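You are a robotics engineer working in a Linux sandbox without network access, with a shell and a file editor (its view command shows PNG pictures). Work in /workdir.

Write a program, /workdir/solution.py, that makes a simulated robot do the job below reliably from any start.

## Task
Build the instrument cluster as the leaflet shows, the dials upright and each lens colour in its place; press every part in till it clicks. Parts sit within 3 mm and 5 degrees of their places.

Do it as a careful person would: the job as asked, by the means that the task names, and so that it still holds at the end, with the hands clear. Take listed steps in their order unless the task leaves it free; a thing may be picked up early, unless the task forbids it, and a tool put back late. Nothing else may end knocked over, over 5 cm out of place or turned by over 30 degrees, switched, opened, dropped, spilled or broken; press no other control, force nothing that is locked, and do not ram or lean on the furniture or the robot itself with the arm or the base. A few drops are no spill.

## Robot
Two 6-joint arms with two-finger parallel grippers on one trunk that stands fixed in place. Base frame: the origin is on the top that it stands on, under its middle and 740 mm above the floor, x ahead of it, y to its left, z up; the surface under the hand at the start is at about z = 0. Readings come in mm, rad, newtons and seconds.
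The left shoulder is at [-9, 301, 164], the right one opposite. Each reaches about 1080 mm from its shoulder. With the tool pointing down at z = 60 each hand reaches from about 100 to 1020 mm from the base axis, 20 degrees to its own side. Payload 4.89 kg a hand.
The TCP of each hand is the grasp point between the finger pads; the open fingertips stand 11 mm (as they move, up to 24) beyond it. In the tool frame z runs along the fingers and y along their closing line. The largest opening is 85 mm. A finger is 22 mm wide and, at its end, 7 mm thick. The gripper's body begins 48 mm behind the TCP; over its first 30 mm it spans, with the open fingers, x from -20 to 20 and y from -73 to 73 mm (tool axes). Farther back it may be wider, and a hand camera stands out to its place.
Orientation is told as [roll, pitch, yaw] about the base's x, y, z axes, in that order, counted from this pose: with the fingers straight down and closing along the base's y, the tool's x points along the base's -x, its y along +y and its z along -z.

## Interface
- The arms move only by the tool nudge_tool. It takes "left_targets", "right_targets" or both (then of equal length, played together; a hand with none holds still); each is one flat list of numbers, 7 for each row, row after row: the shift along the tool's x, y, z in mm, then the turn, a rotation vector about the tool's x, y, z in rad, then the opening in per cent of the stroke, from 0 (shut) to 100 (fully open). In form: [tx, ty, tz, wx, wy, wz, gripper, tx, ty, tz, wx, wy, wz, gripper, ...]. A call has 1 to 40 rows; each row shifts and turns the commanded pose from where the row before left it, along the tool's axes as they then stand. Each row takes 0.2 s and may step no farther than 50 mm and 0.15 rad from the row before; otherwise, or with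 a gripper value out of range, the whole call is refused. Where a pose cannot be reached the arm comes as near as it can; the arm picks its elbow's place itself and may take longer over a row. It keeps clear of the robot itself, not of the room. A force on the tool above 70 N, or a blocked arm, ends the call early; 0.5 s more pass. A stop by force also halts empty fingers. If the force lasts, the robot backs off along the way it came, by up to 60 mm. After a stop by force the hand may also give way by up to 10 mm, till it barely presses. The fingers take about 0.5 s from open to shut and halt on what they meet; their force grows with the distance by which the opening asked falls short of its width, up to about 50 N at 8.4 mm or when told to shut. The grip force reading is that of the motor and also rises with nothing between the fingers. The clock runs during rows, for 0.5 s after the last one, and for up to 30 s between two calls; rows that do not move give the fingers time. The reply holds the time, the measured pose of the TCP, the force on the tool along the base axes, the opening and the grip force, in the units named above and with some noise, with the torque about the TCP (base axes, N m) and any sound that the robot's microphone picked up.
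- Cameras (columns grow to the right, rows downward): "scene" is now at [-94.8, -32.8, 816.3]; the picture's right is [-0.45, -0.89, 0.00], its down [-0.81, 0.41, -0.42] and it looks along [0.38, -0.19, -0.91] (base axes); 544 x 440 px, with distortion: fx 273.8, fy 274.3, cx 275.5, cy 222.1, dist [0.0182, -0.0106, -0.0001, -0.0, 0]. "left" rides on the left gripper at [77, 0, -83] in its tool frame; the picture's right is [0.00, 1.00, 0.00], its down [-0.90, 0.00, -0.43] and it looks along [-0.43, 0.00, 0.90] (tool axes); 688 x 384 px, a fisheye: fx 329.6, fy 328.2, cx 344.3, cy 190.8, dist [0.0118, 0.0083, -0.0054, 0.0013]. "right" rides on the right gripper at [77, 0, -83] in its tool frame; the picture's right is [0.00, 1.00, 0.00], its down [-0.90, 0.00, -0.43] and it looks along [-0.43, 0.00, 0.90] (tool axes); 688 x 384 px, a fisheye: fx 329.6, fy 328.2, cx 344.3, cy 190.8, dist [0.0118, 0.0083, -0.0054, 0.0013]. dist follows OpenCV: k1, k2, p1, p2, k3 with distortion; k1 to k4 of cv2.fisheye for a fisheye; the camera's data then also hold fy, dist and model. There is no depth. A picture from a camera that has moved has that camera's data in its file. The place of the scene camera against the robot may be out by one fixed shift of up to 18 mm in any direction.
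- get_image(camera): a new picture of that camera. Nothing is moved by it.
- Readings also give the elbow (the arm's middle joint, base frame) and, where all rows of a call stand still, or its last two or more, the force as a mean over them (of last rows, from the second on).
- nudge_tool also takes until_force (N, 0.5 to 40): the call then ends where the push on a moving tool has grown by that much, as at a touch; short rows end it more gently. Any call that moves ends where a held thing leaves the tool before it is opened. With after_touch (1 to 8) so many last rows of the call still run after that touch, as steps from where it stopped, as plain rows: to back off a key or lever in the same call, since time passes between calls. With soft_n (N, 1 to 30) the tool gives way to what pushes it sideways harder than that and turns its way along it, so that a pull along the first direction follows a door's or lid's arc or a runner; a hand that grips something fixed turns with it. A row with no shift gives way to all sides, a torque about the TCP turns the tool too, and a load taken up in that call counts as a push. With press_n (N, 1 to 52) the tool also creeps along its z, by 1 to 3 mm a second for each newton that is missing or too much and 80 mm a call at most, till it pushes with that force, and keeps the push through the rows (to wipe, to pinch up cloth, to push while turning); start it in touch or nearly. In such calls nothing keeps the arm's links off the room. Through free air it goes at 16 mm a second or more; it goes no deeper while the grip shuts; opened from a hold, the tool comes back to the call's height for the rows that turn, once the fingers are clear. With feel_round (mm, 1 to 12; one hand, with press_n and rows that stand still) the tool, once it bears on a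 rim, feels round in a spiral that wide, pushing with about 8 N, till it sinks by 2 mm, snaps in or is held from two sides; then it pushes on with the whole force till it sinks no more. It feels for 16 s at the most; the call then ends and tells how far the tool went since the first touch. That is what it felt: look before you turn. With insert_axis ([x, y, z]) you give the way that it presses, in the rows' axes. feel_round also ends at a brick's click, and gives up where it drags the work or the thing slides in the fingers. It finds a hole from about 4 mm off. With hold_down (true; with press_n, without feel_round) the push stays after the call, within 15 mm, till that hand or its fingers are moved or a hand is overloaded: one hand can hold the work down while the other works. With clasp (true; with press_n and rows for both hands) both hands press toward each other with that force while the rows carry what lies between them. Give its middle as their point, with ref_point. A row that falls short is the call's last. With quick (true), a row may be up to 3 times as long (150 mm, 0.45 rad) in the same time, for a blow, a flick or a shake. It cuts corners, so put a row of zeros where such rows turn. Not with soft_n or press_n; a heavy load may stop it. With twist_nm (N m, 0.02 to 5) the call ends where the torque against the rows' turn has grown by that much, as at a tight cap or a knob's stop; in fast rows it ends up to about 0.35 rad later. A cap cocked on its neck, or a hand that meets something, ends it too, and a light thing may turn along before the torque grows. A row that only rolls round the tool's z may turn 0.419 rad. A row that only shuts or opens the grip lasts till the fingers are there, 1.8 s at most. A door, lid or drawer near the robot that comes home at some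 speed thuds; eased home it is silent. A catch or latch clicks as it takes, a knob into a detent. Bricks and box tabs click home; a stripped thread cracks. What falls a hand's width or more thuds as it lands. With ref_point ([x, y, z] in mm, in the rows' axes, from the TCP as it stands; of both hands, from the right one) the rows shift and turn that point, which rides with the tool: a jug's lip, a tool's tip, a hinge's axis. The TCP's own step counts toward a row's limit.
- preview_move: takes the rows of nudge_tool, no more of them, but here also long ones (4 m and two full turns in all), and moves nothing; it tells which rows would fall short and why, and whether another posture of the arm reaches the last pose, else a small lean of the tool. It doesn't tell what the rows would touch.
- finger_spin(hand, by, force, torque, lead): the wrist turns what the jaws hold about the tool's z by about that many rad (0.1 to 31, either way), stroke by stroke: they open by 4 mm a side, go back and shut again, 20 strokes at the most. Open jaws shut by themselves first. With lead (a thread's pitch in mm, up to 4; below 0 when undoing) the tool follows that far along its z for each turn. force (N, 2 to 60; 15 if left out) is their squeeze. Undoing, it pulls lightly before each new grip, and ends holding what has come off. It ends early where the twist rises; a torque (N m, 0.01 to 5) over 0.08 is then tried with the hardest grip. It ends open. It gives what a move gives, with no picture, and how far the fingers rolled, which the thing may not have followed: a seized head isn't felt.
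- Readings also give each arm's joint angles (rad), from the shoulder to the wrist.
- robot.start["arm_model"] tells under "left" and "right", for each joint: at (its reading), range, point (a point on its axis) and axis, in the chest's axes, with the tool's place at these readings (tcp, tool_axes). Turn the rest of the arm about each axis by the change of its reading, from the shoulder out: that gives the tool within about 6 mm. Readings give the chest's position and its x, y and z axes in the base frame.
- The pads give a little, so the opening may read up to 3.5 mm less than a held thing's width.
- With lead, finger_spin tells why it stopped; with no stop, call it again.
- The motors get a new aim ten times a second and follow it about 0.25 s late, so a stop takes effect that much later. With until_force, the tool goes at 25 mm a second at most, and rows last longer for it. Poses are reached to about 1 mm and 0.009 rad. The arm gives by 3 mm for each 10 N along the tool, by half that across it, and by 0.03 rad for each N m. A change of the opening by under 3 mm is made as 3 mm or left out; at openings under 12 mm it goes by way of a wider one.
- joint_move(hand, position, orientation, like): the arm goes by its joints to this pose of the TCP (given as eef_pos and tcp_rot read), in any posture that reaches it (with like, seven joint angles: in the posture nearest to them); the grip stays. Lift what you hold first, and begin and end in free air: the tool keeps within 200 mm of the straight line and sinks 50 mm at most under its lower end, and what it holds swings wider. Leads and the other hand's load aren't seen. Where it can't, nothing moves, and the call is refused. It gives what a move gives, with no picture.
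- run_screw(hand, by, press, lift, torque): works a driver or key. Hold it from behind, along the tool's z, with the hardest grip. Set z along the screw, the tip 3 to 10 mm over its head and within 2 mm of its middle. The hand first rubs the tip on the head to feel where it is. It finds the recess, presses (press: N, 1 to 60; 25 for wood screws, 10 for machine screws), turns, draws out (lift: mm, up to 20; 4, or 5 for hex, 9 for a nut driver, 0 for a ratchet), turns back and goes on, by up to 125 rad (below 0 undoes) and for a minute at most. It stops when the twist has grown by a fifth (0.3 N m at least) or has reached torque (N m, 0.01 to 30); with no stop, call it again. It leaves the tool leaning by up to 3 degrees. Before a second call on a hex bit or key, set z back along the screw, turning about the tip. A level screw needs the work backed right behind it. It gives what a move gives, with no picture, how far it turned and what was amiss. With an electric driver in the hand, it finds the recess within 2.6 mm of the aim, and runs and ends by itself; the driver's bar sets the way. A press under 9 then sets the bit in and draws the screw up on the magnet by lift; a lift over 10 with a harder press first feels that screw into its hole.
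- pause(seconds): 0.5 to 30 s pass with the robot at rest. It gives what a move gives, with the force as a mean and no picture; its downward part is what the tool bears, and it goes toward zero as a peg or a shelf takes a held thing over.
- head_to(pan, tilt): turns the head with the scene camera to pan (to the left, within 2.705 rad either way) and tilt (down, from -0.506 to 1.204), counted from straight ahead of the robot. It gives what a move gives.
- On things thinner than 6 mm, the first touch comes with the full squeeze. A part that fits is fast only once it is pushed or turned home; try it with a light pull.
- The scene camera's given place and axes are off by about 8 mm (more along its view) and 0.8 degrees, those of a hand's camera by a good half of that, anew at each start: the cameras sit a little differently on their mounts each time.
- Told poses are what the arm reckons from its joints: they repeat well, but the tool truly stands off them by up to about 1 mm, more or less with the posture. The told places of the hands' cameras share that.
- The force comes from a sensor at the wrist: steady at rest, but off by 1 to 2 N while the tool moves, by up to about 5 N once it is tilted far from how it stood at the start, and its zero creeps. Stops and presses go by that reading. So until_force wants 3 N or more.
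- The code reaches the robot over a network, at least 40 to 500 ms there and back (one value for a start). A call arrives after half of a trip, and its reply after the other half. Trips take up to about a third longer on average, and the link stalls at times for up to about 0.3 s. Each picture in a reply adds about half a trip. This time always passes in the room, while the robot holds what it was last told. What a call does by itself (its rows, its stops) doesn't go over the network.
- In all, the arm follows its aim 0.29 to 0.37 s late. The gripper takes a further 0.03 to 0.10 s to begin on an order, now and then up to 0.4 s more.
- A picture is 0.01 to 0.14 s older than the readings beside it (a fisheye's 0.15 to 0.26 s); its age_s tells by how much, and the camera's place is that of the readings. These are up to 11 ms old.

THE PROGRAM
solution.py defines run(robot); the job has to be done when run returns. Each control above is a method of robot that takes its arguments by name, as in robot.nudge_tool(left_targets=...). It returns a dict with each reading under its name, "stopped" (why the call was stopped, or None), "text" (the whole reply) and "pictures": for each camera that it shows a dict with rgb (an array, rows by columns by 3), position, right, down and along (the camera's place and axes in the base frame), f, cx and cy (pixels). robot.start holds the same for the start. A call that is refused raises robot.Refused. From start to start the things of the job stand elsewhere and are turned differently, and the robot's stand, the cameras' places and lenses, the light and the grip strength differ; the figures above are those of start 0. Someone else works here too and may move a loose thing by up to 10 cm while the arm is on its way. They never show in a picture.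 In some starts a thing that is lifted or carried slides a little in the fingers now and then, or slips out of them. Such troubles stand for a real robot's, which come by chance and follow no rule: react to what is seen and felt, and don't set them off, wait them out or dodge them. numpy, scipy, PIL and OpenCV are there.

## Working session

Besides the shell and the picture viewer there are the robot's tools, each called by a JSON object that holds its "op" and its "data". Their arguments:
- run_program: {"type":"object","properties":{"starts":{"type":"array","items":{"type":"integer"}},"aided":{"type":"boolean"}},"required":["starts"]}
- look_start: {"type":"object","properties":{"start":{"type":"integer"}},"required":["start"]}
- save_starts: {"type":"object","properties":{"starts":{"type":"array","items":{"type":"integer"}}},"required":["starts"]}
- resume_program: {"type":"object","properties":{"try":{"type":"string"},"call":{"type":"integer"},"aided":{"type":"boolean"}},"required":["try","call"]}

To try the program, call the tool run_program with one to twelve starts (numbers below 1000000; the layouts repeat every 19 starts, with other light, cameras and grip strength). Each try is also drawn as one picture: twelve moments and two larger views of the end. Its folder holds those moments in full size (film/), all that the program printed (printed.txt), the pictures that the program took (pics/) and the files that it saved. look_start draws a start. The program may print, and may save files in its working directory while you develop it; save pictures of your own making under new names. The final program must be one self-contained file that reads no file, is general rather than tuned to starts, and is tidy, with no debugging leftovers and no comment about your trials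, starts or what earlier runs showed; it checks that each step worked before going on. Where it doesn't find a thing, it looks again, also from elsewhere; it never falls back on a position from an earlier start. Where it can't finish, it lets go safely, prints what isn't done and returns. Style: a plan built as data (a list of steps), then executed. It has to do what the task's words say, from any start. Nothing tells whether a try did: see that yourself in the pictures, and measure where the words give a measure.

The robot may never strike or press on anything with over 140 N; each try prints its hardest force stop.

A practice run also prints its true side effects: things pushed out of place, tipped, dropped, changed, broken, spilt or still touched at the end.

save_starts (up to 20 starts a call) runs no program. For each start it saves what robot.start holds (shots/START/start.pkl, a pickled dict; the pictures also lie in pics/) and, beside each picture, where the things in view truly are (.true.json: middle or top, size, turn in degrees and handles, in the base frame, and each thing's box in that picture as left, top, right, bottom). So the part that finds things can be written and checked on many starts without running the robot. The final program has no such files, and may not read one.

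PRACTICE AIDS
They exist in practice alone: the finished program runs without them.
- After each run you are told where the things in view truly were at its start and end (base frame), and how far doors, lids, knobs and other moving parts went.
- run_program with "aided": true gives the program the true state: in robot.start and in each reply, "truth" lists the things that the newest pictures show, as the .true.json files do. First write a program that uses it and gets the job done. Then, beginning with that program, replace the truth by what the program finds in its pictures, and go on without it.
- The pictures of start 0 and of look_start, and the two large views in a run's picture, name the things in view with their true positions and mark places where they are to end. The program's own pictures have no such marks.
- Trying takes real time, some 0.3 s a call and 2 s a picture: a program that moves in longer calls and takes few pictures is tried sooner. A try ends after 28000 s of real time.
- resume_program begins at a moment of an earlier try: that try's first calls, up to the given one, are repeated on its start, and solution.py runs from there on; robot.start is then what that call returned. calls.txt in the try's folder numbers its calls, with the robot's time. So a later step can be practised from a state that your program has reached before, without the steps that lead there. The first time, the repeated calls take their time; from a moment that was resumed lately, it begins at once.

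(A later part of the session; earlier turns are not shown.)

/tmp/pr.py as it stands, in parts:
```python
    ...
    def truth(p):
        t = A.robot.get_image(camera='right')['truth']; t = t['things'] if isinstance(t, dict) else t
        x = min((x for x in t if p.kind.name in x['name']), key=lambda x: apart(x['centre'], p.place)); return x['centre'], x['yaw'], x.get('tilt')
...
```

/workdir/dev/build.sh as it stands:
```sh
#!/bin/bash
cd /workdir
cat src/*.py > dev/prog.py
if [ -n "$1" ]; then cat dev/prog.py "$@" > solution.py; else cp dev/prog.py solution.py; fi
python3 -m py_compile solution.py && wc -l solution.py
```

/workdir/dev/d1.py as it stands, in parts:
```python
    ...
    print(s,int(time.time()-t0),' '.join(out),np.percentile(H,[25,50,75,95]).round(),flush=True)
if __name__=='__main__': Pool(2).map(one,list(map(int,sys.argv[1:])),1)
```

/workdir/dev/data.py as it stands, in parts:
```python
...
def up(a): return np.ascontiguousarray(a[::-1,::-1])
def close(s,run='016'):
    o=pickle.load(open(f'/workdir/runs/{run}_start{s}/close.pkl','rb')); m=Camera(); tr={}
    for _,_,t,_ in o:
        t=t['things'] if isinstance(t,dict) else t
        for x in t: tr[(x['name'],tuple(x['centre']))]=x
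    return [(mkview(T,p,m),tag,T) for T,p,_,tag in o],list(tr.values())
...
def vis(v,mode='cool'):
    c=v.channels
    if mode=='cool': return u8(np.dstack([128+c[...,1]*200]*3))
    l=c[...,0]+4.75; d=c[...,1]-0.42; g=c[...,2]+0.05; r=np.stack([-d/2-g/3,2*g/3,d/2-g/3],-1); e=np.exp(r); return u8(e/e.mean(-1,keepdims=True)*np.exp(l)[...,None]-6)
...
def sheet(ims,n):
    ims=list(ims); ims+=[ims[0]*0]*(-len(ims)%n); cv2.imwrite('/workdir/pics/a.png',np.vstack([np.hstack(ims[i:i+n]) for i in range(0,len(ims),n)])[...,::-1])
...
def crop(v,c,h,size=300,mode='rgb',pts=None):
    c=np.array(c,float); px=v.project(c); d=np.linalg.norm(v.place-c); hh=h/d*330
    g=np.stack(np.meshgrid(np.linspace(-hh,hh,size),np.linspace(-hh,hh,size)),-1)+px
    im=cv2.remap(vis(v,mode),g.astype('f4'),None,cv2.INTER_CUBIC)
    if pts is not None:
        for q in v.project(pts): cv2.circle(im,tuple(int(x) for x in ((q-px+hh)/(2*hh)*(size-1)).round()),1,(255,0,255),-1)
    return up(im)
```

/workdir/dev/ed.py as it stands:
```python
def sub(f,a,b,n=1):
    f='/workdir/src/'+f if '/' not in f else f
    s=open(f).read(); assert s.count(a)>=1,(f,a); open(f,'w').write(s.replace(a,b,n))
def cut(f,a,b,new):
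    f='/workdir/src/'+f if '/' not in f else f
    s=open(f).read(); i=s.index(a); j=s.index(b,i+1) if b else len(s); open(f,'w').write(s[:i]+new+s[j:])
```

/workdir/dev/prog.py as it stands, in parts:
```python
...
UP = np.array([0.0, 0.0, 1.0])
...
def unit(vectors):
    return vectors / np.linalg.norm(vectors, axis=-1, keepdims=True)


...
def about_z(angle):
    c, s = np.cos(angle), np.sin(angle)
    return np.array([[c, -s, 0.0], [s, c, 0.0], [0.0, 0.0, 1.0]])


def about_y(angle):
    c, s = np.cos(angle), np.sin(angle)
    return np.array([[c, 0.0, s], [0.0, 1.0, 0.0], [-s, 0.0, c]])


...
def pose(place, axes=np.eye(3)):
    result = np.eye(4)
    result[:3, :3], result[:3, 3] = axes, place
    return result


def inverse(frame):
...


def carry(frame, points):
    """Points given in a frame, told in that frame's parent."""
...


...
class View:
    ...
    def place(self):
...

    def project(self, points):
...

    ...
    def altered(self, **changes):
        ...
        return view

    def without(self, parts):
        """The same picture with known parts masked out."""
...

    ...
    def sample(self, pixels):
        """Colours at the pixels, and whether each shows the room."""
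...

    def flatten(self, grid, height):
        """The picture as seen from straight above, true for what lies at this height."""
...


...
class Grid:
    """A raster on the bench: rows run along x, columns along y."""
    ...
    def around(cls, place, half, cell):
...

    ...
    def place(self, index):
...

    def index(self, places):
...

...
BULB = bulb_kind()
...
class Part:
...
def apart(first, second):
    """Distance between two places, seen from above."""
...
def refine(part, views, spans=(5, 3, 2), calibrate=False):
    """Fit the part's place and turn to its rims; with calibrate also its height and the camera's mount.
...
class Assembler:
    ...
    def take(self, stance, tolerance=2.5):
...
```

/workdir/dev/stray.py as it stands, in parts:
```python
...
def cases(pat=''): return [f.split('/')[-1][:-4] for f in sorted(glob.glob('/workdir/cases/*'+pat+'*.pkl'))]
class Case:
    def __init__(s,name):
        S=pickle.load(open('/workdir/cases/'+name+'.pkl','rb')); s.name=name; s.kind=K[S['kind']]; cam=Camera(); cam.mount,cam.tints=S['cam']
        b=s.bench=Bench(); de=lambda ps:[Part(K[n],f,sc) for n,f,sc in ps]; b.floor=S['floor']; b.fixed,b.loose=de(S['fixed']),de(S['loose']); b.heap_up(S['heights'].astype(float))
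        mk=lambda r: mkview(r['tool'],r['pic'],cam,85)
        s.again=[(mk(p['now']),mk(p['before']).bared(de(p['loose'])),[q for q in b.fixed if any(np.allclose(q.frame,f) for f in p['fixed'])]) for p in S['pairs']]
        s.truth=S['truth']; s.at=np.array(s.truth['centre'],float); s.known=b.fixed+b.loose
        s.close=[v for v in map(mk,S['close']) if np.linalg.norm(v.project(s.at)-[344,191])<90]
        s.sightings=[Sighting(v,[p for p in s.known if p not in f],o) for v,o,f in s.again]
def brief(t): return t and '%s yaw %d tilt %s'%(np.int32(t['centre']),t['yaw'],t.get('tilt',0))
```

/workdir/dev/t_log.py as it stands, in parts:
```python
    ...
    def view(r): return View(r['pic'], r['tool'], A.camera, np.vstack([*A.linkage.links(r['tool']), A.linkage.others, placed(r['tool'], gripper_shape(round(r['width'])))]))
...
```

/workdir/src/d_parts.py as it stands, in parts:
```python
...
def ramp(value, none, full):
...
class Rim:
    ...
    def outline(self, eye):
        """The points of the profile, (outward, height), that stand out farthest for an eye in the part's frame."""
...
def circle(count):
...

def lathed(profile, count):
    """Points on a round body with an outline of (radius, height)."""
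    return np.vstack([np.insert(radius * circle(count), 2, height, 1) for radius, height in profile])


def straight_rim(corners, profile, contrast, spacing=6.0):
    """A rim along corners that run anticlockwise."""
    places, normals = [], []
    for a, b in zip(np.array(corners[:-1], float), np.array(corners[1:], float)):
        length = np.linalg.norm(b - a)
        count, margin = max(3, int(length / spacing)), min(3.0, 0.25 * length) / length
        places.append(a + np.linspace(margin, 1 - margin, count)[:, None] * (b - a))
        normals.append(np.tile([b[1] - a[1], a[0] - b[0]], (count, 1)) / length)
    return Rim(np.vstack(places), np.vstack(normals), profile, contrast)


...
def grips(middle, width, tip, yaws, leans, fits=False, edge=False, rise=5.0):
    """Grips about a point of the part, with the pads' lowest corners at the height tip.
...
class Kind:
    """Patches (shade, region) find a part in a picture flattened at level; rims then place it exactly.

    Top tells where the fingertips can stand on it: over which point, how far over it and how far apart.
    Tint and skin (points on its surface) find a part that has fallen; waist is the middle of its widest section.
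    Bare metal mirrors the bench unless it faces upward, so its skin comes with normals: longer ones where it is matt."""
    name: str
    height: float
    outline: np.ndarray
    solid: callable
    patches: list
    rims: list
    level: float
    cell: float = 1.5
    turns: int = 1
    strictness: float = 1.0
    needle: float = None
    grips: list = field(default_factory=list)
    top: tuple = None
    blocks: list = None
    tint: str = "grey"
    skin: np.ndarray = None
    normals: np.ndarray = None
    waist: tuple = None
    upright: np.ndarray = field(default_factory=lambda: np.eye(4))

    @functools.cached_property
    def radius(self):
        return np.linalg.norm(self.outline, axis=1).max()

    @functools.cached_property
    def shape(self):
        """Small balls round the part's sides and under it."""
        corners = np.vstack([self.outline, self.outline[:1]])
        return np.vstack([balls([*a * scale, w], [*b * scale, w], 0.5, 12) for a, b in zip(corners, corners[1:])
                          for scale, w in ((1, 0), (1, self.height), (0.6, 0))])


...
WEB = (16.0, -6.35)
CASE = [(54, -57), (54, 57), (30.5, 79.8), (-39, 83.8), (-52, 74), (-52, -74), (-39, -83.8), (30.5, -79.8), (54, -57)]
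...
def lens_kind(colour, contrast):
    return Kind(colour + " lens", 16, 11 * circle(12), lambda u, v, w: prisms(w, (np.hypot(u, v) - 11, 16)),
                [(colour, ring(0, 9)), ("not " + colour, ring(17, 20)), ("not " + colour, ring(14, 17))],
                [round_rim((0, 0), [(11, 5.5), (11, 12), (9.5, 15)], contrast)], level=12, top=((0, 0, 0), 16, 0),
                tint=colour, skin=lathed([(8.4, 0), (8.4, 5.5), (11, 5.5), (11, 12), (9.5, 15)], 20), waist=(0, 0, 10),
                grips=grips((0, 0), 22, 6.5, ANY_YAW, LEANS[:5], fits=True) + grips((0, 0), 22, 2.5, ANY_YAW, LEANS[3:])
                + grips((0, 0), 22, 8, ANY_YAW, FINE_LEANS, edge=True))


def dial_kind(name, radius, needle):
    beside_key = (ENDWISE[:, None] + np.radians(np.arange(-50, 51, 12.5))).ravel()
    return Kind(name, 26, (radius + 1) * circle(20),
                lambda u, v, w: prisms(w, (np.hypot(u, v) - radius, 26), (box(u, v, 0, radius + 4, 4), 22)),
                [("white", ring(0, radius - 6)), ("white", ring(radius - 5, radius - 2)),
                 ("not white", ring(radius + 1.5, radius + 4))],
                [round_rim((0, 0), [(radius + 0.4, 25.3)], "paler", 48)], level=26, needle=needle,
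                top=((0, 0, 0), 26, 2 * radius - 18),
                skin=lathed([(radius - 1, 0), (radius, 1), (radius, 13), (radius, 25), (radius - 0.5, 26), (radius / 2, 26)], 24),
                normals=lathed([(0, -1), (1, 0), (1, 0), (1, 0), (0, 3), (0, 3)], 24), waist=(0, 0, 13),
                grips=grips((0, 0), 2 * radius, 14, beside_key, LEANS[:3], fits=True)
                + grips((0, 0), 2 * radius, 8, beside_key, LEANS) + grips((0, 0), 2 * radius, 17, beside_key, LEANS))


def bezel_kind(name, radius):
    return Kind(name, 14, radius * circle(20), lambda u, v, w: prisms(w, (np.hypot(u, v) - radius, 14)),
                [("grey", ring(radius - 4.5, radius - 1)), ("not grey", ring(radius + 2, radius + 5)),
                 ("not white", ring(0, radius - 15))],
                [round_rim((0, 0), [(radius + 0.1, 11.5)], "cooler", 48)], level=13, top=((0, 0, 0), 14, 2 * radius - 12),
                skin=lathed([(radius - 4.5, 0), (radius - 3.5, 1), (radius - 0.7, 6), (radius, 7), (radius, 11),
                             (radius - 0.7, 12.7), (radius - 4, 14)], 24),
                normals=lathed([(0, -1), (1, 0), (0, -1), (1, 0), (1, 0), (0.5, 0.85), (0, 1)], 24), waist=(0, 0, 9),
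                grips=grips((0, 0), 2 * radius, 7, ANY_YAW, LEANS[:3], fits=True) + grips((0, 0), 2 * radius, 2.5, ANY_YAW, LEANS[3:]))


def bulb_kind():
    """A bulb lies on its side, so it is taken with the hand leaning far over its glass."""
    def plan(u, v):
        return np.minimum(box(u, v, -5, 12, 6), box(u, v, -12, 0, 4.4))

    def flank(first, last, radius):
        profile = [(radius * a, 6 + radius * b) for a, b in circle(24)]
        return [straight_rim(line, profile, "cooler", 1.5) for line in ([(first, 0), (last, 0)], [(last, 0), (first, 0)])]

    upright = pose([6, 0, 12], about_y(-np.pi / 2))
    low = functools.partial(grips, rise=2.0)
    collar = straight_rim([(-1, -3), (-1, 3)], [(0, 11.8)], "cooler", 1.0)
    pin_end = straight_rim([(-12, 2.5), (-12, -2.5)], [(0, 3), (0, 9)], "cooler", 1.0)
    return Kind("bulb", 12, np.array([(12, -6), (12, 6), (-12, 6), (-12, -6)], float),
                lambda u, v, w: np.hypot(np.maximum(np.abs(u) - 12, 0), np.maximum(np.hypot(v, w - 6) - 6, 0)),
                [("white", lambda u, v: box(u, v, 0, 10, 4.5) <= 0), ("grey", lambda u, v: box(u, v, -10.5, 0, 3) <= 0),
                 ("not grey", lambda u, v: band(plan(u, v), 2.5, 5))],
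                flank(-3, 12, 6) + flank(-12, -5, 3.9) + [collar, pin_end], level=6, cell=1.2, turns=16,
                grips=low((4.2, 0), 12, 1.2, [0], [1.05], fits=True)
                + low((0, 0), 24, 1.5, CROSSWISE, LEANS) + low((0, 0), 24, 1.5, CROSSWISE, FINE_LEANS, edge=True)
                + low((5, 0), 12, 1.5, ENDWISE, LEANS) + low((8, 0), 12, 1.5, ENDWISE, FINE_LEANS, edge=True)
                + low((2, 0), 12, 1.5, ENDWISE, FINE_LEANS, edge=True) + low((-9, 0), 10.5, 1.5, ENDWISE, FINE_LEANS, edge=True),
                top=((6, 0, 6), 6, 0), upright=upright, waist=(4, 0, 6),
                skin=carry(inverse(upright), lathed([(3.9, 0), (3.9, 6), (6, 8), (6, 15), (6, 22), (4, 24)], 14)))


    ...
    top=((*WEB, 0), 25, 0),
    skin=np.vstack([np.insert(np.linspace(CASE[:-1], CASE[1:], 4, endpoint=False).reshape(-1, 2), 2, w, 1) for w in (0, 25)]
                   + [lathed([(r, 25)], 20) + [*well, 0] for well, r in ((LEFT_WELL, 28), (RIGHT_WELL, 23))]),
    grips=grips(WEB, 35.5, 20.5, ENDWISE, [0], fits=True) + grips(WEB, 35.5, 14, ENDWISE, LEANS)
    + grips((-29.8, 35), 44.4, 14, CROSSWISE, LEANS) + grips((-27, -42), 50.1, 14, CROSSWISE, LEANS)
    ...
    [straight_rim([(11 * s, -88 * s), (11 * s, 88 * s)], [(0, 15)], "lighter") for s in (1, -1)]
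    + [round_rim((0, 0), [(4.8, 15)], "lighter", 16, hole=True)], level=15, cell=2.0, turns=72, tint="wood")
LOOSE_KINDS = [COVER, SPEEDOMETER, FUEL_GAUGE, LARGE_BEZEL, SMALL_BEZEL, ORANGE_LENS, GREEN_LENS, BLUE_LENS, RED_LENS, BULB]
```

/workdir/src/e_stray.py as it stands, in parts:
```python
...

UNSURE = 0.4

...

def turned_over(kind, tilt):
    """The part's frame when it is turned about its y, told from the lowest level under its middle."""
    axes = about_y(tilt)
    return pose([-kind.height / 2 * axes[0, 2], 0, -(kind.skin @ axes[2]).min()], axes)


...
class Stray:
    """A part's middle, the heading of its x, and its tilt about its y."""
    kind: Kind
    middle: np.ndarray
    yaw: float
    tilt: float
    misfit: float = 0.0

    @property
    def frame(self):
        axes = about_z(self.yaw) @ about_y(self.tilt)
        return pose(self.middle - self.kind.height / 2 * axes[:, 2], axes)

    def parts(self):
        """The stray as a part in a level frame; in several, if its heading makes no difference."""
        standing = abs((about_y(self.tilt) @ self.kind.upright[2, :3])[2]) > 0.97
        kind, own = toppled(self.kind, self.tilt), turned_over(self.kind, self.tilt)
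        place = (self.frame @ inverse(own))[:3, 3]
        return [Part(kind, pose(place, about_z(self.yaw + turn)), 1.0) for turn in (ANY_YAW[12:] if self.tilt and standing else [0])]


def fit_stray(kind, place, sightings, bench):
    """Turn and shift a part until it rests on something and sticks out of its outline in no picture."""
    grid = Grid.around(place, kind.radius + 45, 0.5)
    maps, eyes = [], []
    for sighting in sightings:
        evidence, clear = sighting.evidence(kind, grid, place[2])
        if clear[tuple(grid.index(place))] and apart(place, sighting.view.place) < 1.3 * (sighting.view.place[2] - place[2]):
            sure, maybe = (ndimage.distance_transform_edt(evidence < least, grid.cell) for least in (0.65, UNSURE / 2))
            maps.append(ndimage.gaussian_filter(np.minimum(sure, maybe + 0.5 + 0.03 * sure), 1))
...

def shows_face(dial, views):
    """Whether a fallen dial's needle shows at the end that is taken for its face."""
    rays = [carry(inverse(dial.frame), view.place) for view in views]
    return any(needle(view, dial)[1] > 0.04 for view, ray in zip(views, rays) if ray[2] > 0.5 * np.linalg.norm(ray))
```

View /workdir/pics/a.png

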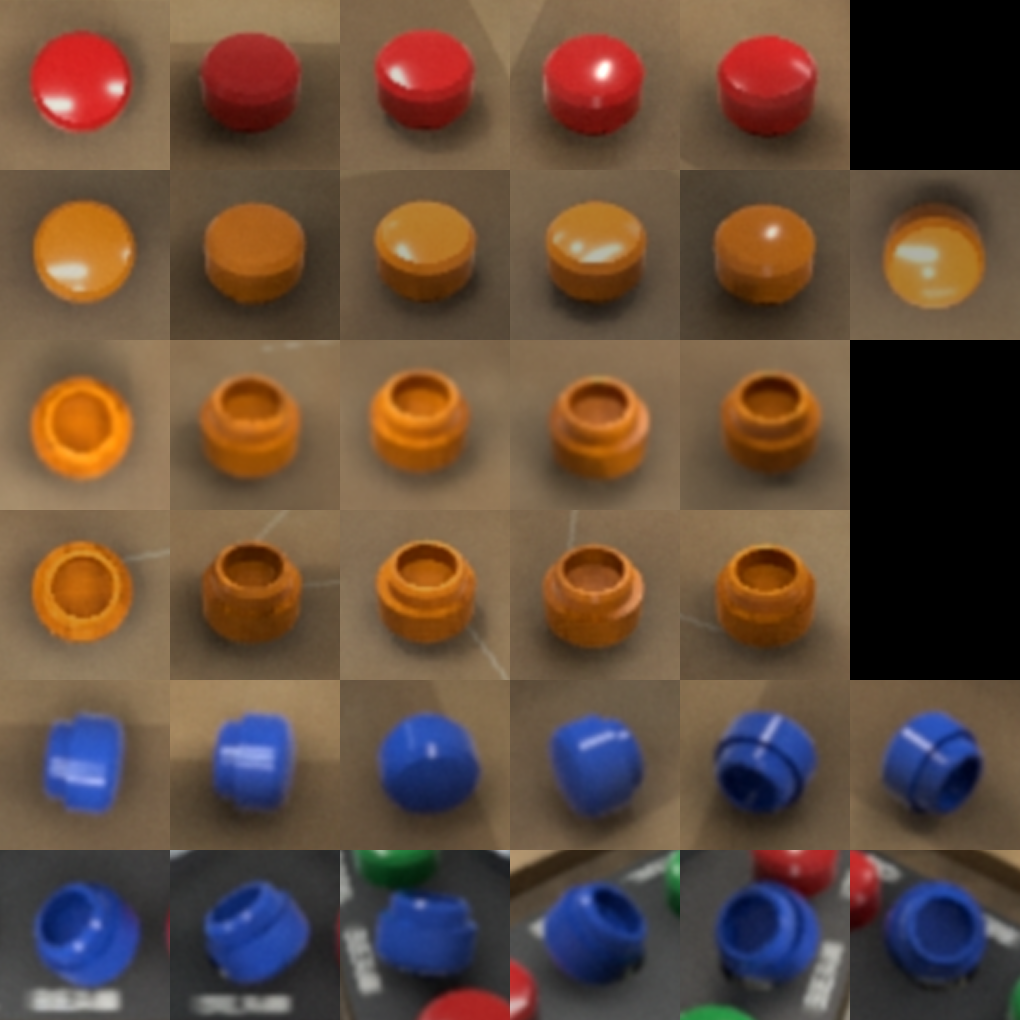

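```bash
cd /workdir/dev; cp -r ../src /tmp/src_tint_stray
python3 - <<'P'
from ed import *
f='d_parts.py'
cut(f,"    Tint and skin (points","    name: str","""    A round part has a profile of (radius, height) when stood upright; waist is the middle of its widest section.\"\"\"
""")
cut(f,"    tint: str","    waist: tuple","    profile: list = None\n")
sub(f,"tint=colour, skin=lathed([(8.4, 0), (8.4, 5.5), (11, 5.5), (11, 12), (9.5, 15)], 20), waist=(0, 0, 10),",
 "profile=[(0, 10), (6.5, 10), (6.5, 0), (8.4, 0), (8.4, 5.5), (11, 5.5), (11, 13.5), (0, 16)], waist=(0, 0, 10),")
cut(f,"                skin=lathed([(radius - 1, 0)","                grips=","                profile=[(0, 0), (radius, 0), (radius, 26), (0, 26)], waist=(0, 0, 13),\n")
cut(f,"                skin=lathed([(radius - 4.5, 0)","                grips=","""                profile=[(radius - r, w) for r, w in ((5.5, 0), (3.5, 0), (3.5, 6), (0, 6), (0, 12.5), (5.5, 14))], waist=(0, 0, 9),
""")
sub(f,"skin=carry(inverse(upright), lathed([(3.9, 0), (3.9, 6), (6, 8), (6, 15), (6, 22), (4, 24)], 14)))","profile=[(0, 0), (4.2, 0), (4.2, 7), (6, 7), (6, 11), (6, 23), (0, 24)])")
cut(f,"    skin=np.vstack([np.insert(np.linspace(CASE","    grips=grips(WEB","")
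sub(f,', tint="wood")',')')
cut(f,"def lathed(","def straight_rim","")
sub(f,'''    @functools.cached_property
    def shape(self):''','''    @functools.cached_property
    def skin(self):
        """Points on a round part."""
        rings = [np.insert(radius * circle(24), 2, height, 1) for radius, height in self.profile]
        return carry(inverse(self.upright), np.vstack(rings))

    @functools.cached_property
    def shape(self):''')
f='e_stray.py'
cut(f,"UNSURE = 0.4","def turned_over",'''CONTRAST = np.float32([0.5, 1, 1])
SLANTS, CHANCE = 8, 0.3


@dataclass
class Sighting:
    """A picture with known parts masked out, and perhaps an earlier one from the same place."""
    view: View
    before: View = None

    def change(self, grid, height):
        """How surely each cell shows something new, and how well it is seen."""
        colours, clear = self.view.flatten(grid, height)
        (low, seen), (high, _) = (self.before.altered(channels=spread(self.before.channels, None)).flatten(grid, height)
                                  for spread in (cv2.erode, cv2.dilate))
        change = np.linalg.norm((colours - np.clip(colours, low, high)) * CONTRAST, axis=-1)
        return ramp(change, 0.05, 0.15), clear * seen * ramp(unit(self.view.place - grid.points(height))[..., 2], 0.5, 0.8)

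    def edges(self, grid, height):
        """For each slant, how far each cell is from a new edge that runs so; NaN where that cannot be told."""
        def distances(view):
            colours, clear = view.flatten(grid, height)
            colours = cv2.GaussianBlur(colours * CONTRAST, (0, 0), 1.0)
            slopes = np.array([cv2.Sobel(colours, -1, *order) for order in ((1, 0), (0, 1))])
            right, down = np.take_along_axis(slopes, np.hypot(*slopes).argmax(-1)[None, ..., None], -1)[..., 0]
            gain = 1000 * np.linalg.norm(view.place - grid.points(height)[0, 0]) / view.focal[0] / grid.cell
            edge = cv2.Canny(np.int16(gain * right), np.int16(gain * down), 100, 200, L2gradient=True) > 0
            runs = np.arctan2(down, -right)
            return [cv2.distanceTransform(np.uint8(~edge | (np.abs(np.cos(runs - slant)) < 0.92)), cv2.DIST_L2, 3) * grid.cell
                    for slant in np.arange(SLANTS) * np.pi / SLANTS], clear

        new, clear = distances(self.view)
        if self.before:
            old, seen = distances(self.before)
            clear = clear & seen & (np.array(old) > 1.0)
        return np.where(clear, new, np.nan)


def new_places(kind, sightings, bench):
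    """Where the pictures agree best on something new of the kind's size."""
    grid, strengths = Grid((-60, -820), (620, 240), 3.0), []
    heights = bench.floor + kind.height / 2 + np.arange(0, 50, 12)
    for height in heights:
        changes, weights = np.moveaxis([sighting.change(grid, height) for sighting in sightings], 1, 0)
        agreement = (changes * weights).sum(0) / (weights.sum(0) + 0.5)
        strengths.append(ndimage.gaussian_filter(agreement ** 2, 0.6 * kind.radius / grid.cell))
    strength, level = np.max(strengths, 0), np.argmax(strengths, 0)
    peaks = np.argwhere((strength > 0.02) & (strength == ndimage.maximum_filter(strength, 11)))
    return [np.r_[grid.place(peak), heights[level[peak]], strength[peak]] for peak in sorted(map(tuple, peaks), key=lambda peak: -strength[peak])]


@functools.lru_cache(None)
def round_contours(kind, degrees):
    """Points and tangents of the edges that an upright round part shows to an eye so far from its axis, toward x."""
    points, tangents = [], []
    for (radius, low), (next_radius, high) in zip(kind.profile, kind.profile[1:] + kind.profile[:1]):
        if radius:
            points.append(np.insert(radius * circle(24), 2, low, 1))
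            tangents.append(np.insert(circle(24) @ [[0, 1], [-1, 0]], 2, 0, 1))
        if radius and radius == next_radius and high > low and 25 < degrees < 155:
            heights = np.linspace(low, high, int(6 * (high - low) / radius) + 3)[1:-1]
            points.append([(0, side * radius, height) for side in (-1, 1) for height in heights])
            tangents.append(np.tile(UP, (2 * len(heights), 1)))
    points, tangents = np.vstack(points), np.vstack(tangents)
    section = np.float32(kind.profile)
    rays = points[:, None] + np.arange(1.0, 2 * kind.radius, 1.5)[:, None] * (about_y(np.radians(degrees)) @ UP)
    seen = [all(cv2.pointPolygonTest(section, (np.hypot(x, y), z), True) < 0.3 for x, y, z in ray) for ray in rays]
    return points[seen], tangents[seen]


def contours(kind, frame, eye):
    """Points and tangents of the edges that a part in this frame shows to an eye."""
    frame = frame @ inverse(kind.upright)
    eye = carry(inverse(frame), eye)
    if kind.profile:
        frame = frame @ pose(0, about_z(np.arctan2(eye[1], eye[0])))
        points, tangents = round_contours(kind, 6 * round(np.degrees(np.arccos(unit(eye)[2])) / 6))
    else:
        points = np.vstack([rim.outline(eye) for rim in kind.rims])
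        tangents = np.vstack([rim.normals for rim in kind.rims]) @ [[0, 1, 0], [-1, 0, 0]]
    return carry(frame, points), tangents @ frame[:3, :3].T


''')
cut(f,"def fit_stray","def shows_face",'''def fit_stray(kind, place, sightings):
    """Try a part every way up round a place, ever more finely, until its edges lie on the new ones in the pictures."""
    grid = Grid.around(place, 2 * kind.radius + 35, max(0.5, kind.radius / 70))
    sightings = [sighting for sighting in sightings if unit(sighting.view.place - place)[2] > 0.6
                 and sighting.view.flatten(Grid.around(place, kind.radius, 4.0), place[2])[1].mean() > 0.4]
    sightings = sorted(sightings, key=lambda sighting: np.linalg.norm(sighting.view.place - place))[:10]
    if len(sightings) < 2:
        return None
    edges = np.array([sighting.edges(grid, place[2]) for sighting in sightings])

    def rate(middle, axes, shifts, fits):
        total, count = 0.0, 0
        for sighting, fit in zip(sightings, fits):
            eye = sighting.view.place
            points, tangents = contours(kind, pose(middle - kind.height / 2 * axes[:, 2], axes), eye)
            here, ahead, moved, home = (eye[:2] + (p - eye)[..., :2] * (place[2] - eye[2]) / (p - eye)[..., 2:]
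                                        for p in (points, points + 0.1 * tangents, middle + shifts, middle))
            slants = np.rint(np.arctan2(*(ahead - here).T[::-1]) * SLANTS / np.pi).astype(int) % SLANTS
            cells = (slants * len(fit[0]) ** 2 + grid.index(here) @ [len(fit[0]), 1])[:, None]
            total = total + fit.take(cells + np.rint((moved - home) / grid.cell).astype(int) @ [len(fit[0]), 1], mode="clip").sum(0)
            count += len(points)
        return total.max() / np.sqrt(count), total.max() / count, middle + shifts[total.argmax()], axes

    if kind.profile:
        axes = [about_z(yaw) @ about_y(tilt) @ kind.upright[:3, :3] for tilt in np.radians(range(0, 181, 18))
                for yaw in np.linspace(0, 2 * np.pi, int(1 + 19 * np.sin(tilt)), endpoint=False)]
    else:
        axes = [about_z(yaw) for yaw in np.radians(range(0, 360, 5))]
    best, turns = [(0, 0, place, each) for each in axes], [np.zeros(3)]
    nudges = np.array(list(itertools.product((-1, 0, 1), (-1, 0, 1), (0,) if kind.profile else (-1, 0, 1)))) @ kind.upright[:3, :3]
    coarse = min(kind.radius / 8, 4.0)
    for step, reach, turn, keep in ((coarse, 6, 0.15, 12), (coarse / 2, 2, 0.08, 6), (0.7, 2, 0.04, 3), (0.5, 2, 0, 1)):
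        fits = np.nan_to_num(ramp(edges, 1.5 * step + 0.6, 0) - CHANCE)
        shifts = step * np.array(list(itertools.product(range(-reach, reach + 1), repeat=3)))
        best = [max((rate(middle, axes @ Rotation.from_rotvec(each).as_matrix(), shifts, fits) for each in turns), key=lambda r: r[0])
                for _, _, middle, axes in best]
        best, turns = sorted(best, key=lambda rated: -rated[0])[:keep], turn * min(1, 30 / kind.radius) * nudges
    _, match, middle, axes = best[0]
    axis = axes @ kind.upright[2, :3] if kind.profile else axes[:, 0]
    tilt = np.arccos(axis[2]) - np.arccos(kind.upright[2, 2]) if kind.profile else 0.0
    return Stray(kind, middle, np.arctan2(axis[1], axis[0]), tilt, match)


''')
sub(f,"misfit: float","match: float")
sub('/workdir/dev/stray.py',"s.sightings=[Sighting(v,[p for p in s.known if p not in f],o) for v,o,f in s.again]","s.sightings=[Sighting(v.without([p for p in s.known if p not in f]),o) for v,o,f in s.again]; s.near=[Sighting(v.without(s.known[2:] if 0 else b.loose)) for v in s.close]")
P
./build.sh; cat > s1.py <<'P'
from stray import *
names=[n for p in (sys.argv[1:] or ['']) for n in cases(p)]; ims=[]
for n in names:
    c=Case(n); t0=time.time(); pl=new_places(c.kind,c.sightings,c.bench); t1=time.time()
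    k=min(range(len(pl)),key=lambda i:apart(pl[i],c.at)) if pl else None
    s=pl and fit_stray(c.kind,pl[k][:3],c.sightings+c.near)
    print(n[4:],c.kind.name[:8],'rank',k,pl and (pl[k][:3]-c.at).round(),[round(p[3],2) for p in pl[:4]],s and ((s.middle-c.at).round(1),round(np.degrees(s.tilt)),'/',c.truth.get('tilt'),round(s.match,2)),'%.1fs'%(time.time()-t1),flush=True)
    if s:
        for v in (c.close+[x.view for x in c.sightings])[:2]: ims.append(crop(v,c.at,c.kind.radius*1.7,160,pts=contours(c.kind,s.frame,v.place)[0]))
sheet(ims,8)
P
python3 s1.py 037_21 037_25 037_26 2>&1 | sed 's/np.float64//g; s/array//g; s/  */ /g'
```

```text
1712 solution.py
21_00 bulb rank 0 [ 1. -1. 1.] [(0.55), (0.13), (0.11), (0.1)] (([-0.7, -0.2, 1.1]), 0, '/', 90, np.float32(0.12)) 2.0s
21_01 speedome rank 0 [ -5. -6. -17.] [(0.31), (0.15), (0.1), (0.05)] (([-2.6, 0.5, -0.9]), 177, '/', 0, np.float32(0.16)) 2.1s
21_02 speedome rank 0 [2. 2. 1.] [(0.73), (0.44), (0.37), (0.35)] (([-0.9, 2. , 0.4]), 2, '/', 0, np.float32(0.22)) 1.8s
21_03 fuel gau rank 0 [1. 1. 1.] [(0.74), (0.49), (0.42), (0.39)] (([-1.2, 1. , 1.1]), 177, '/', 0, np.float32(0.28)) 1.9s
21_04 large be rank 0 [ 0. 3. -7.] [(0.46), (0.36), (0.35), (0.26)] (([0.2, 0.1, 1.2]), 2, '/', 0, np.float32(0.2)) 1.3s
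21_10 blue len rank 0 [ 0. -2. -10.] [(0.69), (0.63), (0.57), (0.51)] (([0. , 0.1, 1.1]), 142, '/', 143, np.float32(0.13)) 1.4s
21_11 blue len rank 0 [ 0. 2. -2.] [(0.8), (0.65), (0.56), (0.51)] (([ 0.5, -0.3, 0.8]), 83, '/', 90, np.float32(0.07)) 1.4s
25_00 bulb rank 0 [ 0. 1. -3.] [(0.31), (0.18), (0.15), (0.1)] (([-2. , 0.2, 1.3]), -2, '/', 90, np.float32(-0.01)) 1.7s
25_04 speedome rank 0 [ 6. -3. 11.] [(0.65), (0.3), (0.13), (0.06)] (([-1.1, -2.3, 1.5]), 3, '/', 0, np.float32(0.25)) 2.0s
25_05 speedome rank 0 [ 1. -3. 1.] [(0.78), (0.28), (0.13), (0.06)] (([-1. , -1.7, 1.1]), 177, '/', 0, np.float32(0.28)) 1.8s
25_06 fuel gau rank 0 [-9. 5. 4.] [(0.61), (0.34), (0.31), (0.21)] (([-1.9, 1.4, 1.9]), 36, '/', 36, np.float32(0.25)) 1.6s
25_07 fuel gau rank 0 [-8. 5. 1.] [(0.68), (0.35), (0.33), (0.21)] (([-2.6, 1.4, 1.2]), 3, '/', 0, np.float32(0.25)) 1.5s
25_08 orange l rank 0 [ 0. -1. 1.] [(0.81), (0.37), (0.37), (0.24)] (([-0.9, -0.3, -0.3]), 14, '/', 180, np.float32(0.24)) 1.4s
25_09 orange l rank 0 [0. 0. 1.] [(0.78), (0.38), (0.37), (0.23)] (([-1.2, 0.7, 0.4]), 9, '/', 180, np.float32(0.16)) 1.3s
25_10 orange l rank 0 [-2. 2. 1.] [(0.79), (0.37), (0.37), (0.22)] (([-0.6, 0.6, 0.2]), 5, '/', 180, np.float32(0.2)) 1.3s
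25_11 orange l rank 0 [-3. 1. 1.] [(0.77), (0.38), (0.37), (0.22)] (([-1.6, 0.1, -0.3]), 9, '/', 180, np.float32(0.16)) 1.3s
26_00 bulb rank 0 [0. 1. 1.] [(0.49), (0.14), (0.1), (0.1)] (([-0.2, -0.5, 0.6]), 2, '/', 90, np.float32(0.12)) 1.7s
26_01 bulb rank 0 [ 2. -3. -5.] [(0.35), (0.14), (0.12), (0.09)] (([ 0.3, -0.5, -0.8]), 88, '/', 180, np.float32(0.21)) 1.6s
26_02 speedome rank 0 [ -1. -5. -19.] [(0.31), (0.16), (0.1), (0.07)] (([-1.6, -0. , -0.3]), 172, '/', 8, np.float32(0.26)) 1.9s
26_03 speedome rank 0 [ 4. -2. -16.] [(0.68), (0.45), (0.4), (0.35)] (([ 0.2, 0.8, -1.9]), 90, '/', 90, np.float32(0.29)) 1.9s
```

```bash
cd /workdir/dev; cat > v.py <<'P'
from stray import *
ims=[]
for n,tilt,yaw in [('20_26',0,0),('25_09',180,0),('20_30',180,0),('21_11',None,0)]:
    c=Case('037_'+n); s=fit_stray(c.kind,c.at,c.sightings+c.near)
    if tilt is not None: s.tilt=np.radians(tilt); s.middle[2]=c.bench.floor+8
    for sg in c.near[:5]:
        g=Grid.around(c.at,20,0.5); e=sg.edges(g,c.at[2]); col=sg.view.flatten(g,c.at[2])[0]; im=vis(sg.view.altered(channels=col),'rgb'); im[np.nanmin(e,0)==0]=(0,255,0)
        im=cv2.resize(im,None,fx=3,fy=3,interpolation=cv2.INTER_NEAREST); eye=sg.view.place; p=contours(c.kind,s.frame,eye)[0]; q=eye[:2]+(p-eye)[:,:2]*(c.at[2]-eye[2])/(p-eye)[:,2:]
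        for a,b in (q-g.low)/0.5*3+1: cv2.circle(im,(int(b),int(a)),2,(255,0,255),-1)
        ims.append(up(im))
sheet(ims,5)
P
python3 v.py 2>&1 | grep -v Warn
```

```text
(no output)
```

View /workdir/pics/a.png

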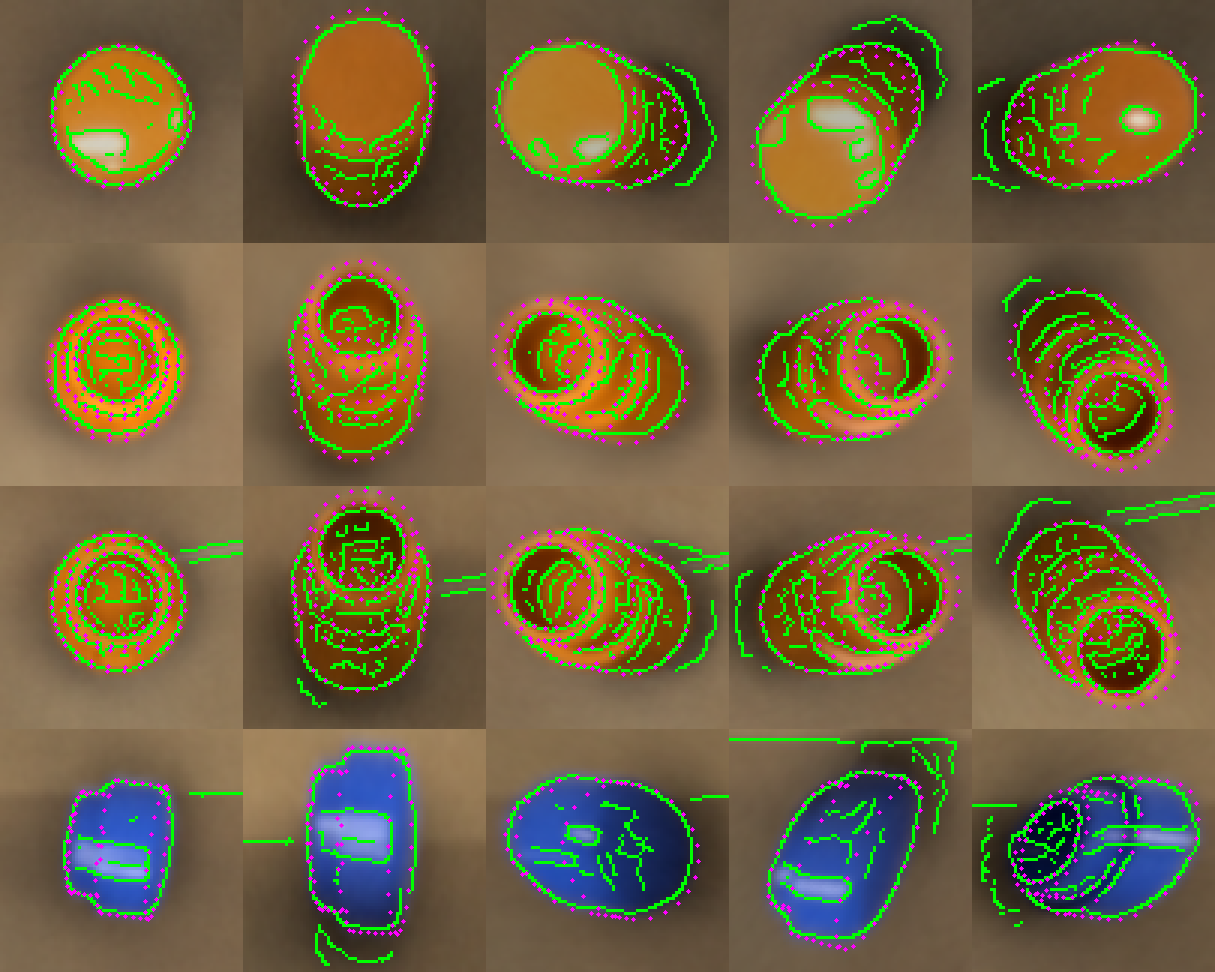

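```bash
cd /workdir/dev; python3 - <<'P'
from ed import *
f='e_stray.py'
sub(f,"colours = cv2.GaussianBlur(colours * CONTRAST, (0, 0), 1.0)","colours = cv2.GaussianBlur(np.tanh(colours * [0.5, 2, 2]) * [1.2, 0.4, 0.4], (0, 0), 1.0)")
P
./build.sh; cat > v.py <<'P'
from stray import *
import prog
st={}
for n in ['20_23','20_26','20_27','25_08','25_09','25_10','25_11','20_30','20_31','21_11','21_10','20_25','21_00','26_00','26_01','25_00','20_18','21_04','21_02','25_06','21_01','26_03']:
    c=Case('037_'+n); s=fit_stray(c.kind,c.at,c.sightings+c.near); t=c.truth.get('tilt',0); k=c.kind; got=np.degrees(s.tilt)
    if t in(0,180) and k is not BULB: s.tilt=np.radians(t); s.middle[2]=c.at[2]+c.bench.floor
    print(n,k.name,round(got),t,round(float(s.match),2),end=' | ')
    g=Grid.around(c.at,2*k.radius+35,0.5)
    for sg in c.near[:6]:
        e=sg.edges(g,c.at[2]); eye=sg.view.place; p,tg=contours(k,s.frame,eye); pr=lambda p:eye[:2]+(p-eye)[:,:2]*(c.at[2]-eye[2])/(p-eye)[:,2:]
        a,b=pr(p),pr(p+.1*tg); sl=np.rint(np.arctan2(*(b-a).T[::-1])*8/np.pi).astype(int)%8; ix=g.index(a); d=e[sl,ix[:,0],ix[:,1]]
        q=carry(k.upright@inverse(s.frame),p)
        for r,z,dd in zip(np.hypot(q[:,0],q[:,1]),q[:,2],d):
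            key=(round(r,1),round(z,1)); key=key if any(np.allclose(key,v,atol=.06) for v in k.profile) else (round(r,1),'wall')
            if dd==dd: st.setdefault((k.name.split()[-1] if 'lens' in k.name else k.name,),{}).setdefault(key,[]).append(ramp(dd,1.35,0))
print()
for k,v in st.items(): print(k,{(float(a[0]),a[1] if a[1]=='wall' else float(a[1])):(len(x),round(float(np.mean(x)),2)) for a,x in v.items()})
P
python3 v.py 2>&1 | grep -v Warn
```

```text
1712 solution.py
20_23 red lens 3 0 0.41 | 20_26 orange lens 2 0 0.29 | 20_27 blue lens 2 0 0.19 | 25_08 orange lens 175 180 0.16 | 25_09 orange lens 12 180 0.29 | 25_10 orange lens 8 180 0.31 | 25_11 orange lens 10 180 0.3 | 20_30 orange lens 178 180 0.25 | 20_31 orange lens 177 180 0.28 | 21_11 blue lens 14 90 0.14 | 21_10 blue lens 143 143 0.15 | 20_25 orange lens 63 62 0.19 | 21_00 bulb -2 90 0.09 | 26_00 bulb 5 90 0.08 | 26_01 bulb 82 180 0.2 | 25_00 bulb -80 90 -0.03 | 20_18 small bezel 2 0 0.2 | 21_04 large bezel 2 0 0.21 | 21_02 speedometer 177 0 0.24 | 25_06 fuel gauge 144 36 0.23 | 21_01 speedometer 0 0 0.27 | 26_03 speedometer 90 90 0.28 | 
('lens',) {(11.0, 5.5): (1079, 0.51), (11.0, 13.5): (1119, 0.54), (8.4, 0.0): (1123, 0.49), (11.0, 'wall'): (500, 0.64), (6.5, 10.0): (224, 0.17), (6.5, 0.0): (888, 0.62), (8.4, 5.5): (555, 0.34), (8.4, 'wall'): (252, 0.31)}
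('bulb',) {(4.2, -0.0): (420, 0.41), (4.2, 'wall'): (344, 0.54), (4.2, 7.0): (191, 0.39), (6.0, 7.0): (383, 0.31), (6.0, 'wall'): (684, 0.5), (6.0, 11.0): (339, 0.34), (6.0, 23.0): (424, 0.32)}
('speedometer',) {(27.5, 0.0): (143, 0.59), (27.5, 26.0): (261, 0.6), (27.5, 'wall'): (108, 0.47)}
('fuel gauge',) {(22.5, -0.0): (78, 0.77), (22.5, 'wall'): (41, 0.48), (22.5, 26.0): (72, 0.68)}
```

```bash
cd /workdir/dev; cat > s2.py <<'P'
"""variants of the edge match"""
from stray import *
import prog
P=dict(soft=1,win=0.4,e0=0.02,tang=0.5,comp=1.0,lw=0.6,pw=2,norm=.5,ch=.3,sig=1.0)
def soft_edges(self,grid,height):
    def f(view):
        col,clear=view.flatten(grid,height); k=P['comp']
        col=cv2.GaussianBlur(np.float32(np.tanh(col*[0.5,k,k])*[2*P['lw'],1/k,1/k]),(0,0),P['sig'])
        px=np.linalg.norm(view.place-[*grid.place(np.array(clear.shape)/2),height])/view.focal[0]/grid.cell
        rows,cols=(cv2.Sobel(col,-1,*o)*px/8 for o in((0,1),(1,0)))
        E=np.array([np.linalg.norm(cols*np.cos(a)-rows*np.sin(a),axis=-1) for a in np.arange(8)*np.pi/8])
        top=ndimage.maximum_filter(E.max(0),2*int(round(2*px))+1)+1e-9
        return (np.maximum(E-P['tang']*np.roll(E,4,0),0)/top)**P['pw']*top/(top+P['e0']),clear
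    new,clear=f(self.view)
    if self.before:
        old,seen=f(self.before); clear=clear&seen; new=new+(P['ch']-new)*ramp(old,.15,.5)
    return np.where(clear,new-P['ch'],0).astype('f4')
@functools.lru_cache(None)
def weights(kind,deg,win):
    p,t=round_contours(kind,deg); ax=about_y(np.radians(deg))[:,:2]; hull=cv2.convexHull(np.float32(carry(kind.upright,kind.skin)@ax))
    out=np.array([cv2.pointPolygonTest(hull,tuple(map(float,q)),True)<.6 for q in p@ax]); r=np.hypot(p[:,0],p[:,1])
    w=np.where(out,1,win)*np.linalg.norm(t@ax,axis=1)
    if 'lens' in kind.name: w[(abs(r-6.5)<.1)&(p[:,2]<.1)]=P.get('mouth',1); w[(abs(r-6.5)<.1)&(p[:,2]>1)]=0
    return w
def fit(kind,place,sightings):
    grid=Grid.around(place,2*kind.radius+35,max(0.5,kind.radius/70))
    sightings=[s for s in sightings if unit(s.view.place-place)[2]>0.6 and s.view.flatten(Grid.around(place,kind.radius,4.0),place[2])[1].mean()>0.4]
    sightings=sorted(sightings,key=lambda s:np.linalg.norm(s.view.place-place))[:P.get('nv',10)]
    edges=np.array([soft_edges(s,grid,place[2]) for s in sightings])
    def rate(middle,axes,shifts,fits):
        total,count=0.,0; F=pose(middle-kind.height/2*axes[:,2],axes)
        for s,ft in zip(sightings,fits):
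            eye=s.view.place; points,tangents=contours(kind,F,eye)
            w=weights(kind,6*round(np.degrees(np.arccos(unit(carry(kind.upright@inverse(F),eye))[2]))/6),P['win']) if kind.profile else np.ones(len(points))
            here,ahead,moved,home=(eye[:2]+(p-eye)[...,:2]*(place[2]-eye[2])/(p-eye)[...,2:] for p in(points,points+.1*tangents,middle+shifts,middle))
            sl=np.rint(np.arctan2(*(ahead-here).T[::-1])*8/np.pi).astype(int)%8; N=len(ft[0])
            cells=(sl*N*N+grid.index(here)@[N,1])[:,None]
            total=total+np.float32(w)@ft.take(cells+np.rint((moved-home)/grid.cell).astype(int)@[N,1],mode='clip'); count+=w.sum()
        return total.max()/count**P['norm'],total.max()/count,middle+shifts[total.argmax()],axes
    if kind.profile: axes=[about_z(y)@about_y(t)@kind.upright[:3,:3] for t in np.radians(range(0,181,18)) for y in np.linspace(0,2*np.pi,int(1+19*np.sin(t)),endpoint=False)]
    else: axes=[about_z(y) for y in np.radians(range(0,360,5))]
    best,turns=[(0,0,place,e) for e in axes],[np.zeros(3)]
    nudges=np.array(list(itertools.product((-1,0,1),(-1,0,1),(0,) if kind.profile else(-1,0,1))))@kind.upright[:3,:3]; coarse=min(kind.radius/8,4.)
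    for step,reach,turn,keep in((coarse,6,.15,P.get('k1',16)),(coarse/2,2,.08,8),(.7,2,.04,4),(.5,2,0,4)):
        k=int(round(step*P.get('dil',.6)/grid.cell-.2)); fits=ndimage.maximum_filter(edges,(1,1,2*k+1,2*k+1))
        shifts=step*np.array(list(itertools.product(range(-reach,reach+1),repeat=3)))
        best=[max((rate(m,a@Rotation.from_rotvec(e).as_matrix(),shifts,fits) for e in turns),key=lambda r:r[0]) for _,_,m,a in best]
        best=sorted(best,key=lambda r:-r[0]); kept=[]
        for r in best:
            if len(kept)<keep and all(np.linalg.norm((r[3]-o[3])@kind.upright[2,:3] if kind.profile else r[3]-o[3])>P.get('div',.45) for o in kept): kept.append(r)
        best,turns=kept,turn*min(1,30/kind.radius)*nudges
    def tilt(a): return np.degrees(np.arccos(np.clip((a@kind.upright[2,:3])[2],-1,1)))
    return [(r[0],r[1],r[2],tilt(r[3])) for r in best]
if __name__=='__main__':
    names=sys.argv[1].split(','); variants=[eval('dict(%s)'%v) for v in sys.argv[2:]]; out=[[] for _ in variants]; base=dict(P)
    for n in names:
        c=Case(n if len(n)>6 else '037_'+n); pl=min(new_places(c.kind,c.sightings,c.bench),key=lambda p:apart(p,c.at))[:3]
        for o,v in zip(out,variants):
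            P.clear(); P.update(base,**v); weights.cache_clear(); r=fit(c.kind,pl,c.sightings+c.near); t=c.truth.get('tilt',0)
            err=lambda x:min(abs(x-t),abs(180-x-t)) if c.kind.needle else abs(x-t)
            ok=[x for x in r if err(x[3])<15 and np.linalg.norm(x[2]-c.at)<4.5]; bad=[x for x in r if not any(x is y for y in ok)]
            o.append('%s:%s'%(n[-5:],('%d/%.2f'%(err(ok[0][3]),ok[0][0]/bad[0][0] if bad and bad[0][0]>0 else 9) if ok else 'X')+'(%d)'%(100*r[0][1])))
    for o,v in zip(out,variants): print(v,' '.join(o))
P
L=20_26,20_27,25_08,25_09,25_11,20_30,21_11,21_10,20_25,21_00,26_01,25_00
(python3 s2.py $L "" "comp=2" "win=0.15" > /tmp/o1 2>&1 &  python3 s2.py $L "lw=1.2" "e0=0.05" "norm=1" > /tmp/o2 2>&1; wait); cat /tmp/o1 /tmp/o2
```

```text
{} 20_26:6/1.36(24) 20_27:2/2.03(26) 25_08:2/0.48(21) 25_09:0/0.76(25) 25_11:2/0.71(24) 20_30:2/0.90(22) 21_11:4/1.11(13) 21_10:3/1.35(8) 20_25:1/1.17(10) 21_00:2/9.00(6) 26_01:0/9.00(1) 25_00:7/9.00(-11)
{'comp': 2} 20_26:2/1.67(19) 20_27:6/3.29(6) 25_08:2/0.46(14) 25_09:3/0.75(19) 25_11:0/0.65(18) 20_30:0/0.89(17) 21_11:6/1.02(5) 21_10:1/9.00(1) 20_25:0/0.97(7) 21_00:2/9.00(6) 26_01:0/9.00(0) 25_00:13/9.00(-11)
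{'win': 0.15} 20_26:6/1.30(26) 20_27:3/1.66(28) 25_08:3/0.56(23) 25_09:3/0.88(27) 25_11:2/0.84(26) 20_30:2/1.02(19) 21_11:4/1.33(17) 21_10:3/1.47(11) 20_25:1/1.23(13) 21_00:4/3.41(8) 26_01:0/9.00(2) 25_00:X(-9)
{'lw': 1.2} 20_26:6/1.73(25) 20_27:2/2.10(25) 25_08:2/0.56(21) 25_09:3/0.83(23) 25_11:2/0.75(24) 20_30:0/0.98(20) 21_11:4/1.18(13) 21_10:3/2.38(8) 20_25:1/1.30(11) 21_00:2/12.96(7) 26_01:5/9.00(0) 25_00:13/9.00(-10)
{'e0': 0.05} 20_26:6/2.01(17) 20_27:2/2.43(19) 25_08:2/0.22(16) 25_09:0/0.59(20) 25_11:3/0.51(18) 20_30:2/0.76(16) 21_11:4/1.08(8) 21_10:1/1.05(1) 20_25:1/1.22(5) 21_00:2/9.00(0) 26_01:0/9.00(-4) 25_00:13/9.00(-10)
{'norm': 1} 20_26:6/1.74(24) 20_27:2/2.04(26) 25_08:2/0.37(22) 25_09:0/0.55(25) 25_11:2/0.52(24) 20_30:X(23) 21_11:4/0.87(15) 21_10:3/0.96(8) 20_25:1/1.02(10) 21_00:2/9.00(6) 26_01:0/9.00(1) 25_00:7/9.00(-11)
```

```bash
cd /workdir/dev; cat > v.py <<'P'
from s2 import *
# mean radial picture of light and saturation for flipped and upright lenses at steep views, and mean oblique picture
ims=[]
for names in (['25_08','25_09','25_10','25_11','20_30','20_31'],['20_23','20_26','20_27','20_28']):
    acc={0:[],1:[]}
    for n in names:
        c=Case('037_'+n); p=Part(c.kind,pose([*c.at[:2],c.bench.floor])); refine(p,c.close[:1],(5,3)); mid=p.place+8*UP
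        for v in c.close:
            d=unit(v.place-mid); a=np.degrees(np.arccos(d[2])); 
            if not(a<14 or 40<a<46): continue
            r=unit(np.cross(UP,d)); u=np.cross(d,r); s=np.linspace(-16,16,400); pts=mid+s[None,:,None]*r-s[:,None,None]*u
            ch=v.sample(v.project(pts))[0]; acc[int(a>20)].append((ch,v,a))
    for k in (0,1):
        ch=np.mean([x[0] for x in acc[k] if 1],0) if names[0][:2]=='25' else acc[k][0][0]; v=acc[k][0][1]; im=vis(v.altered(channels=ch),'rgb'); a=np.radians(np.mean([x[2] for x in acc[k]]))
        for r,z in c.kind.profile:
            z=16-z if names[0][:2]=='25' else z
            for x,y in circle(40)*r:
                cv2.circle(im,(int(200+x*12.5),int(200-(y*np.cos(a)+(z-8)*np.sin(a))*12.5)),1,(255,255,255),-1)
        ims.append(im)
sheet(ims,2)
P
python3 v.py
```

```text
(no output)
```

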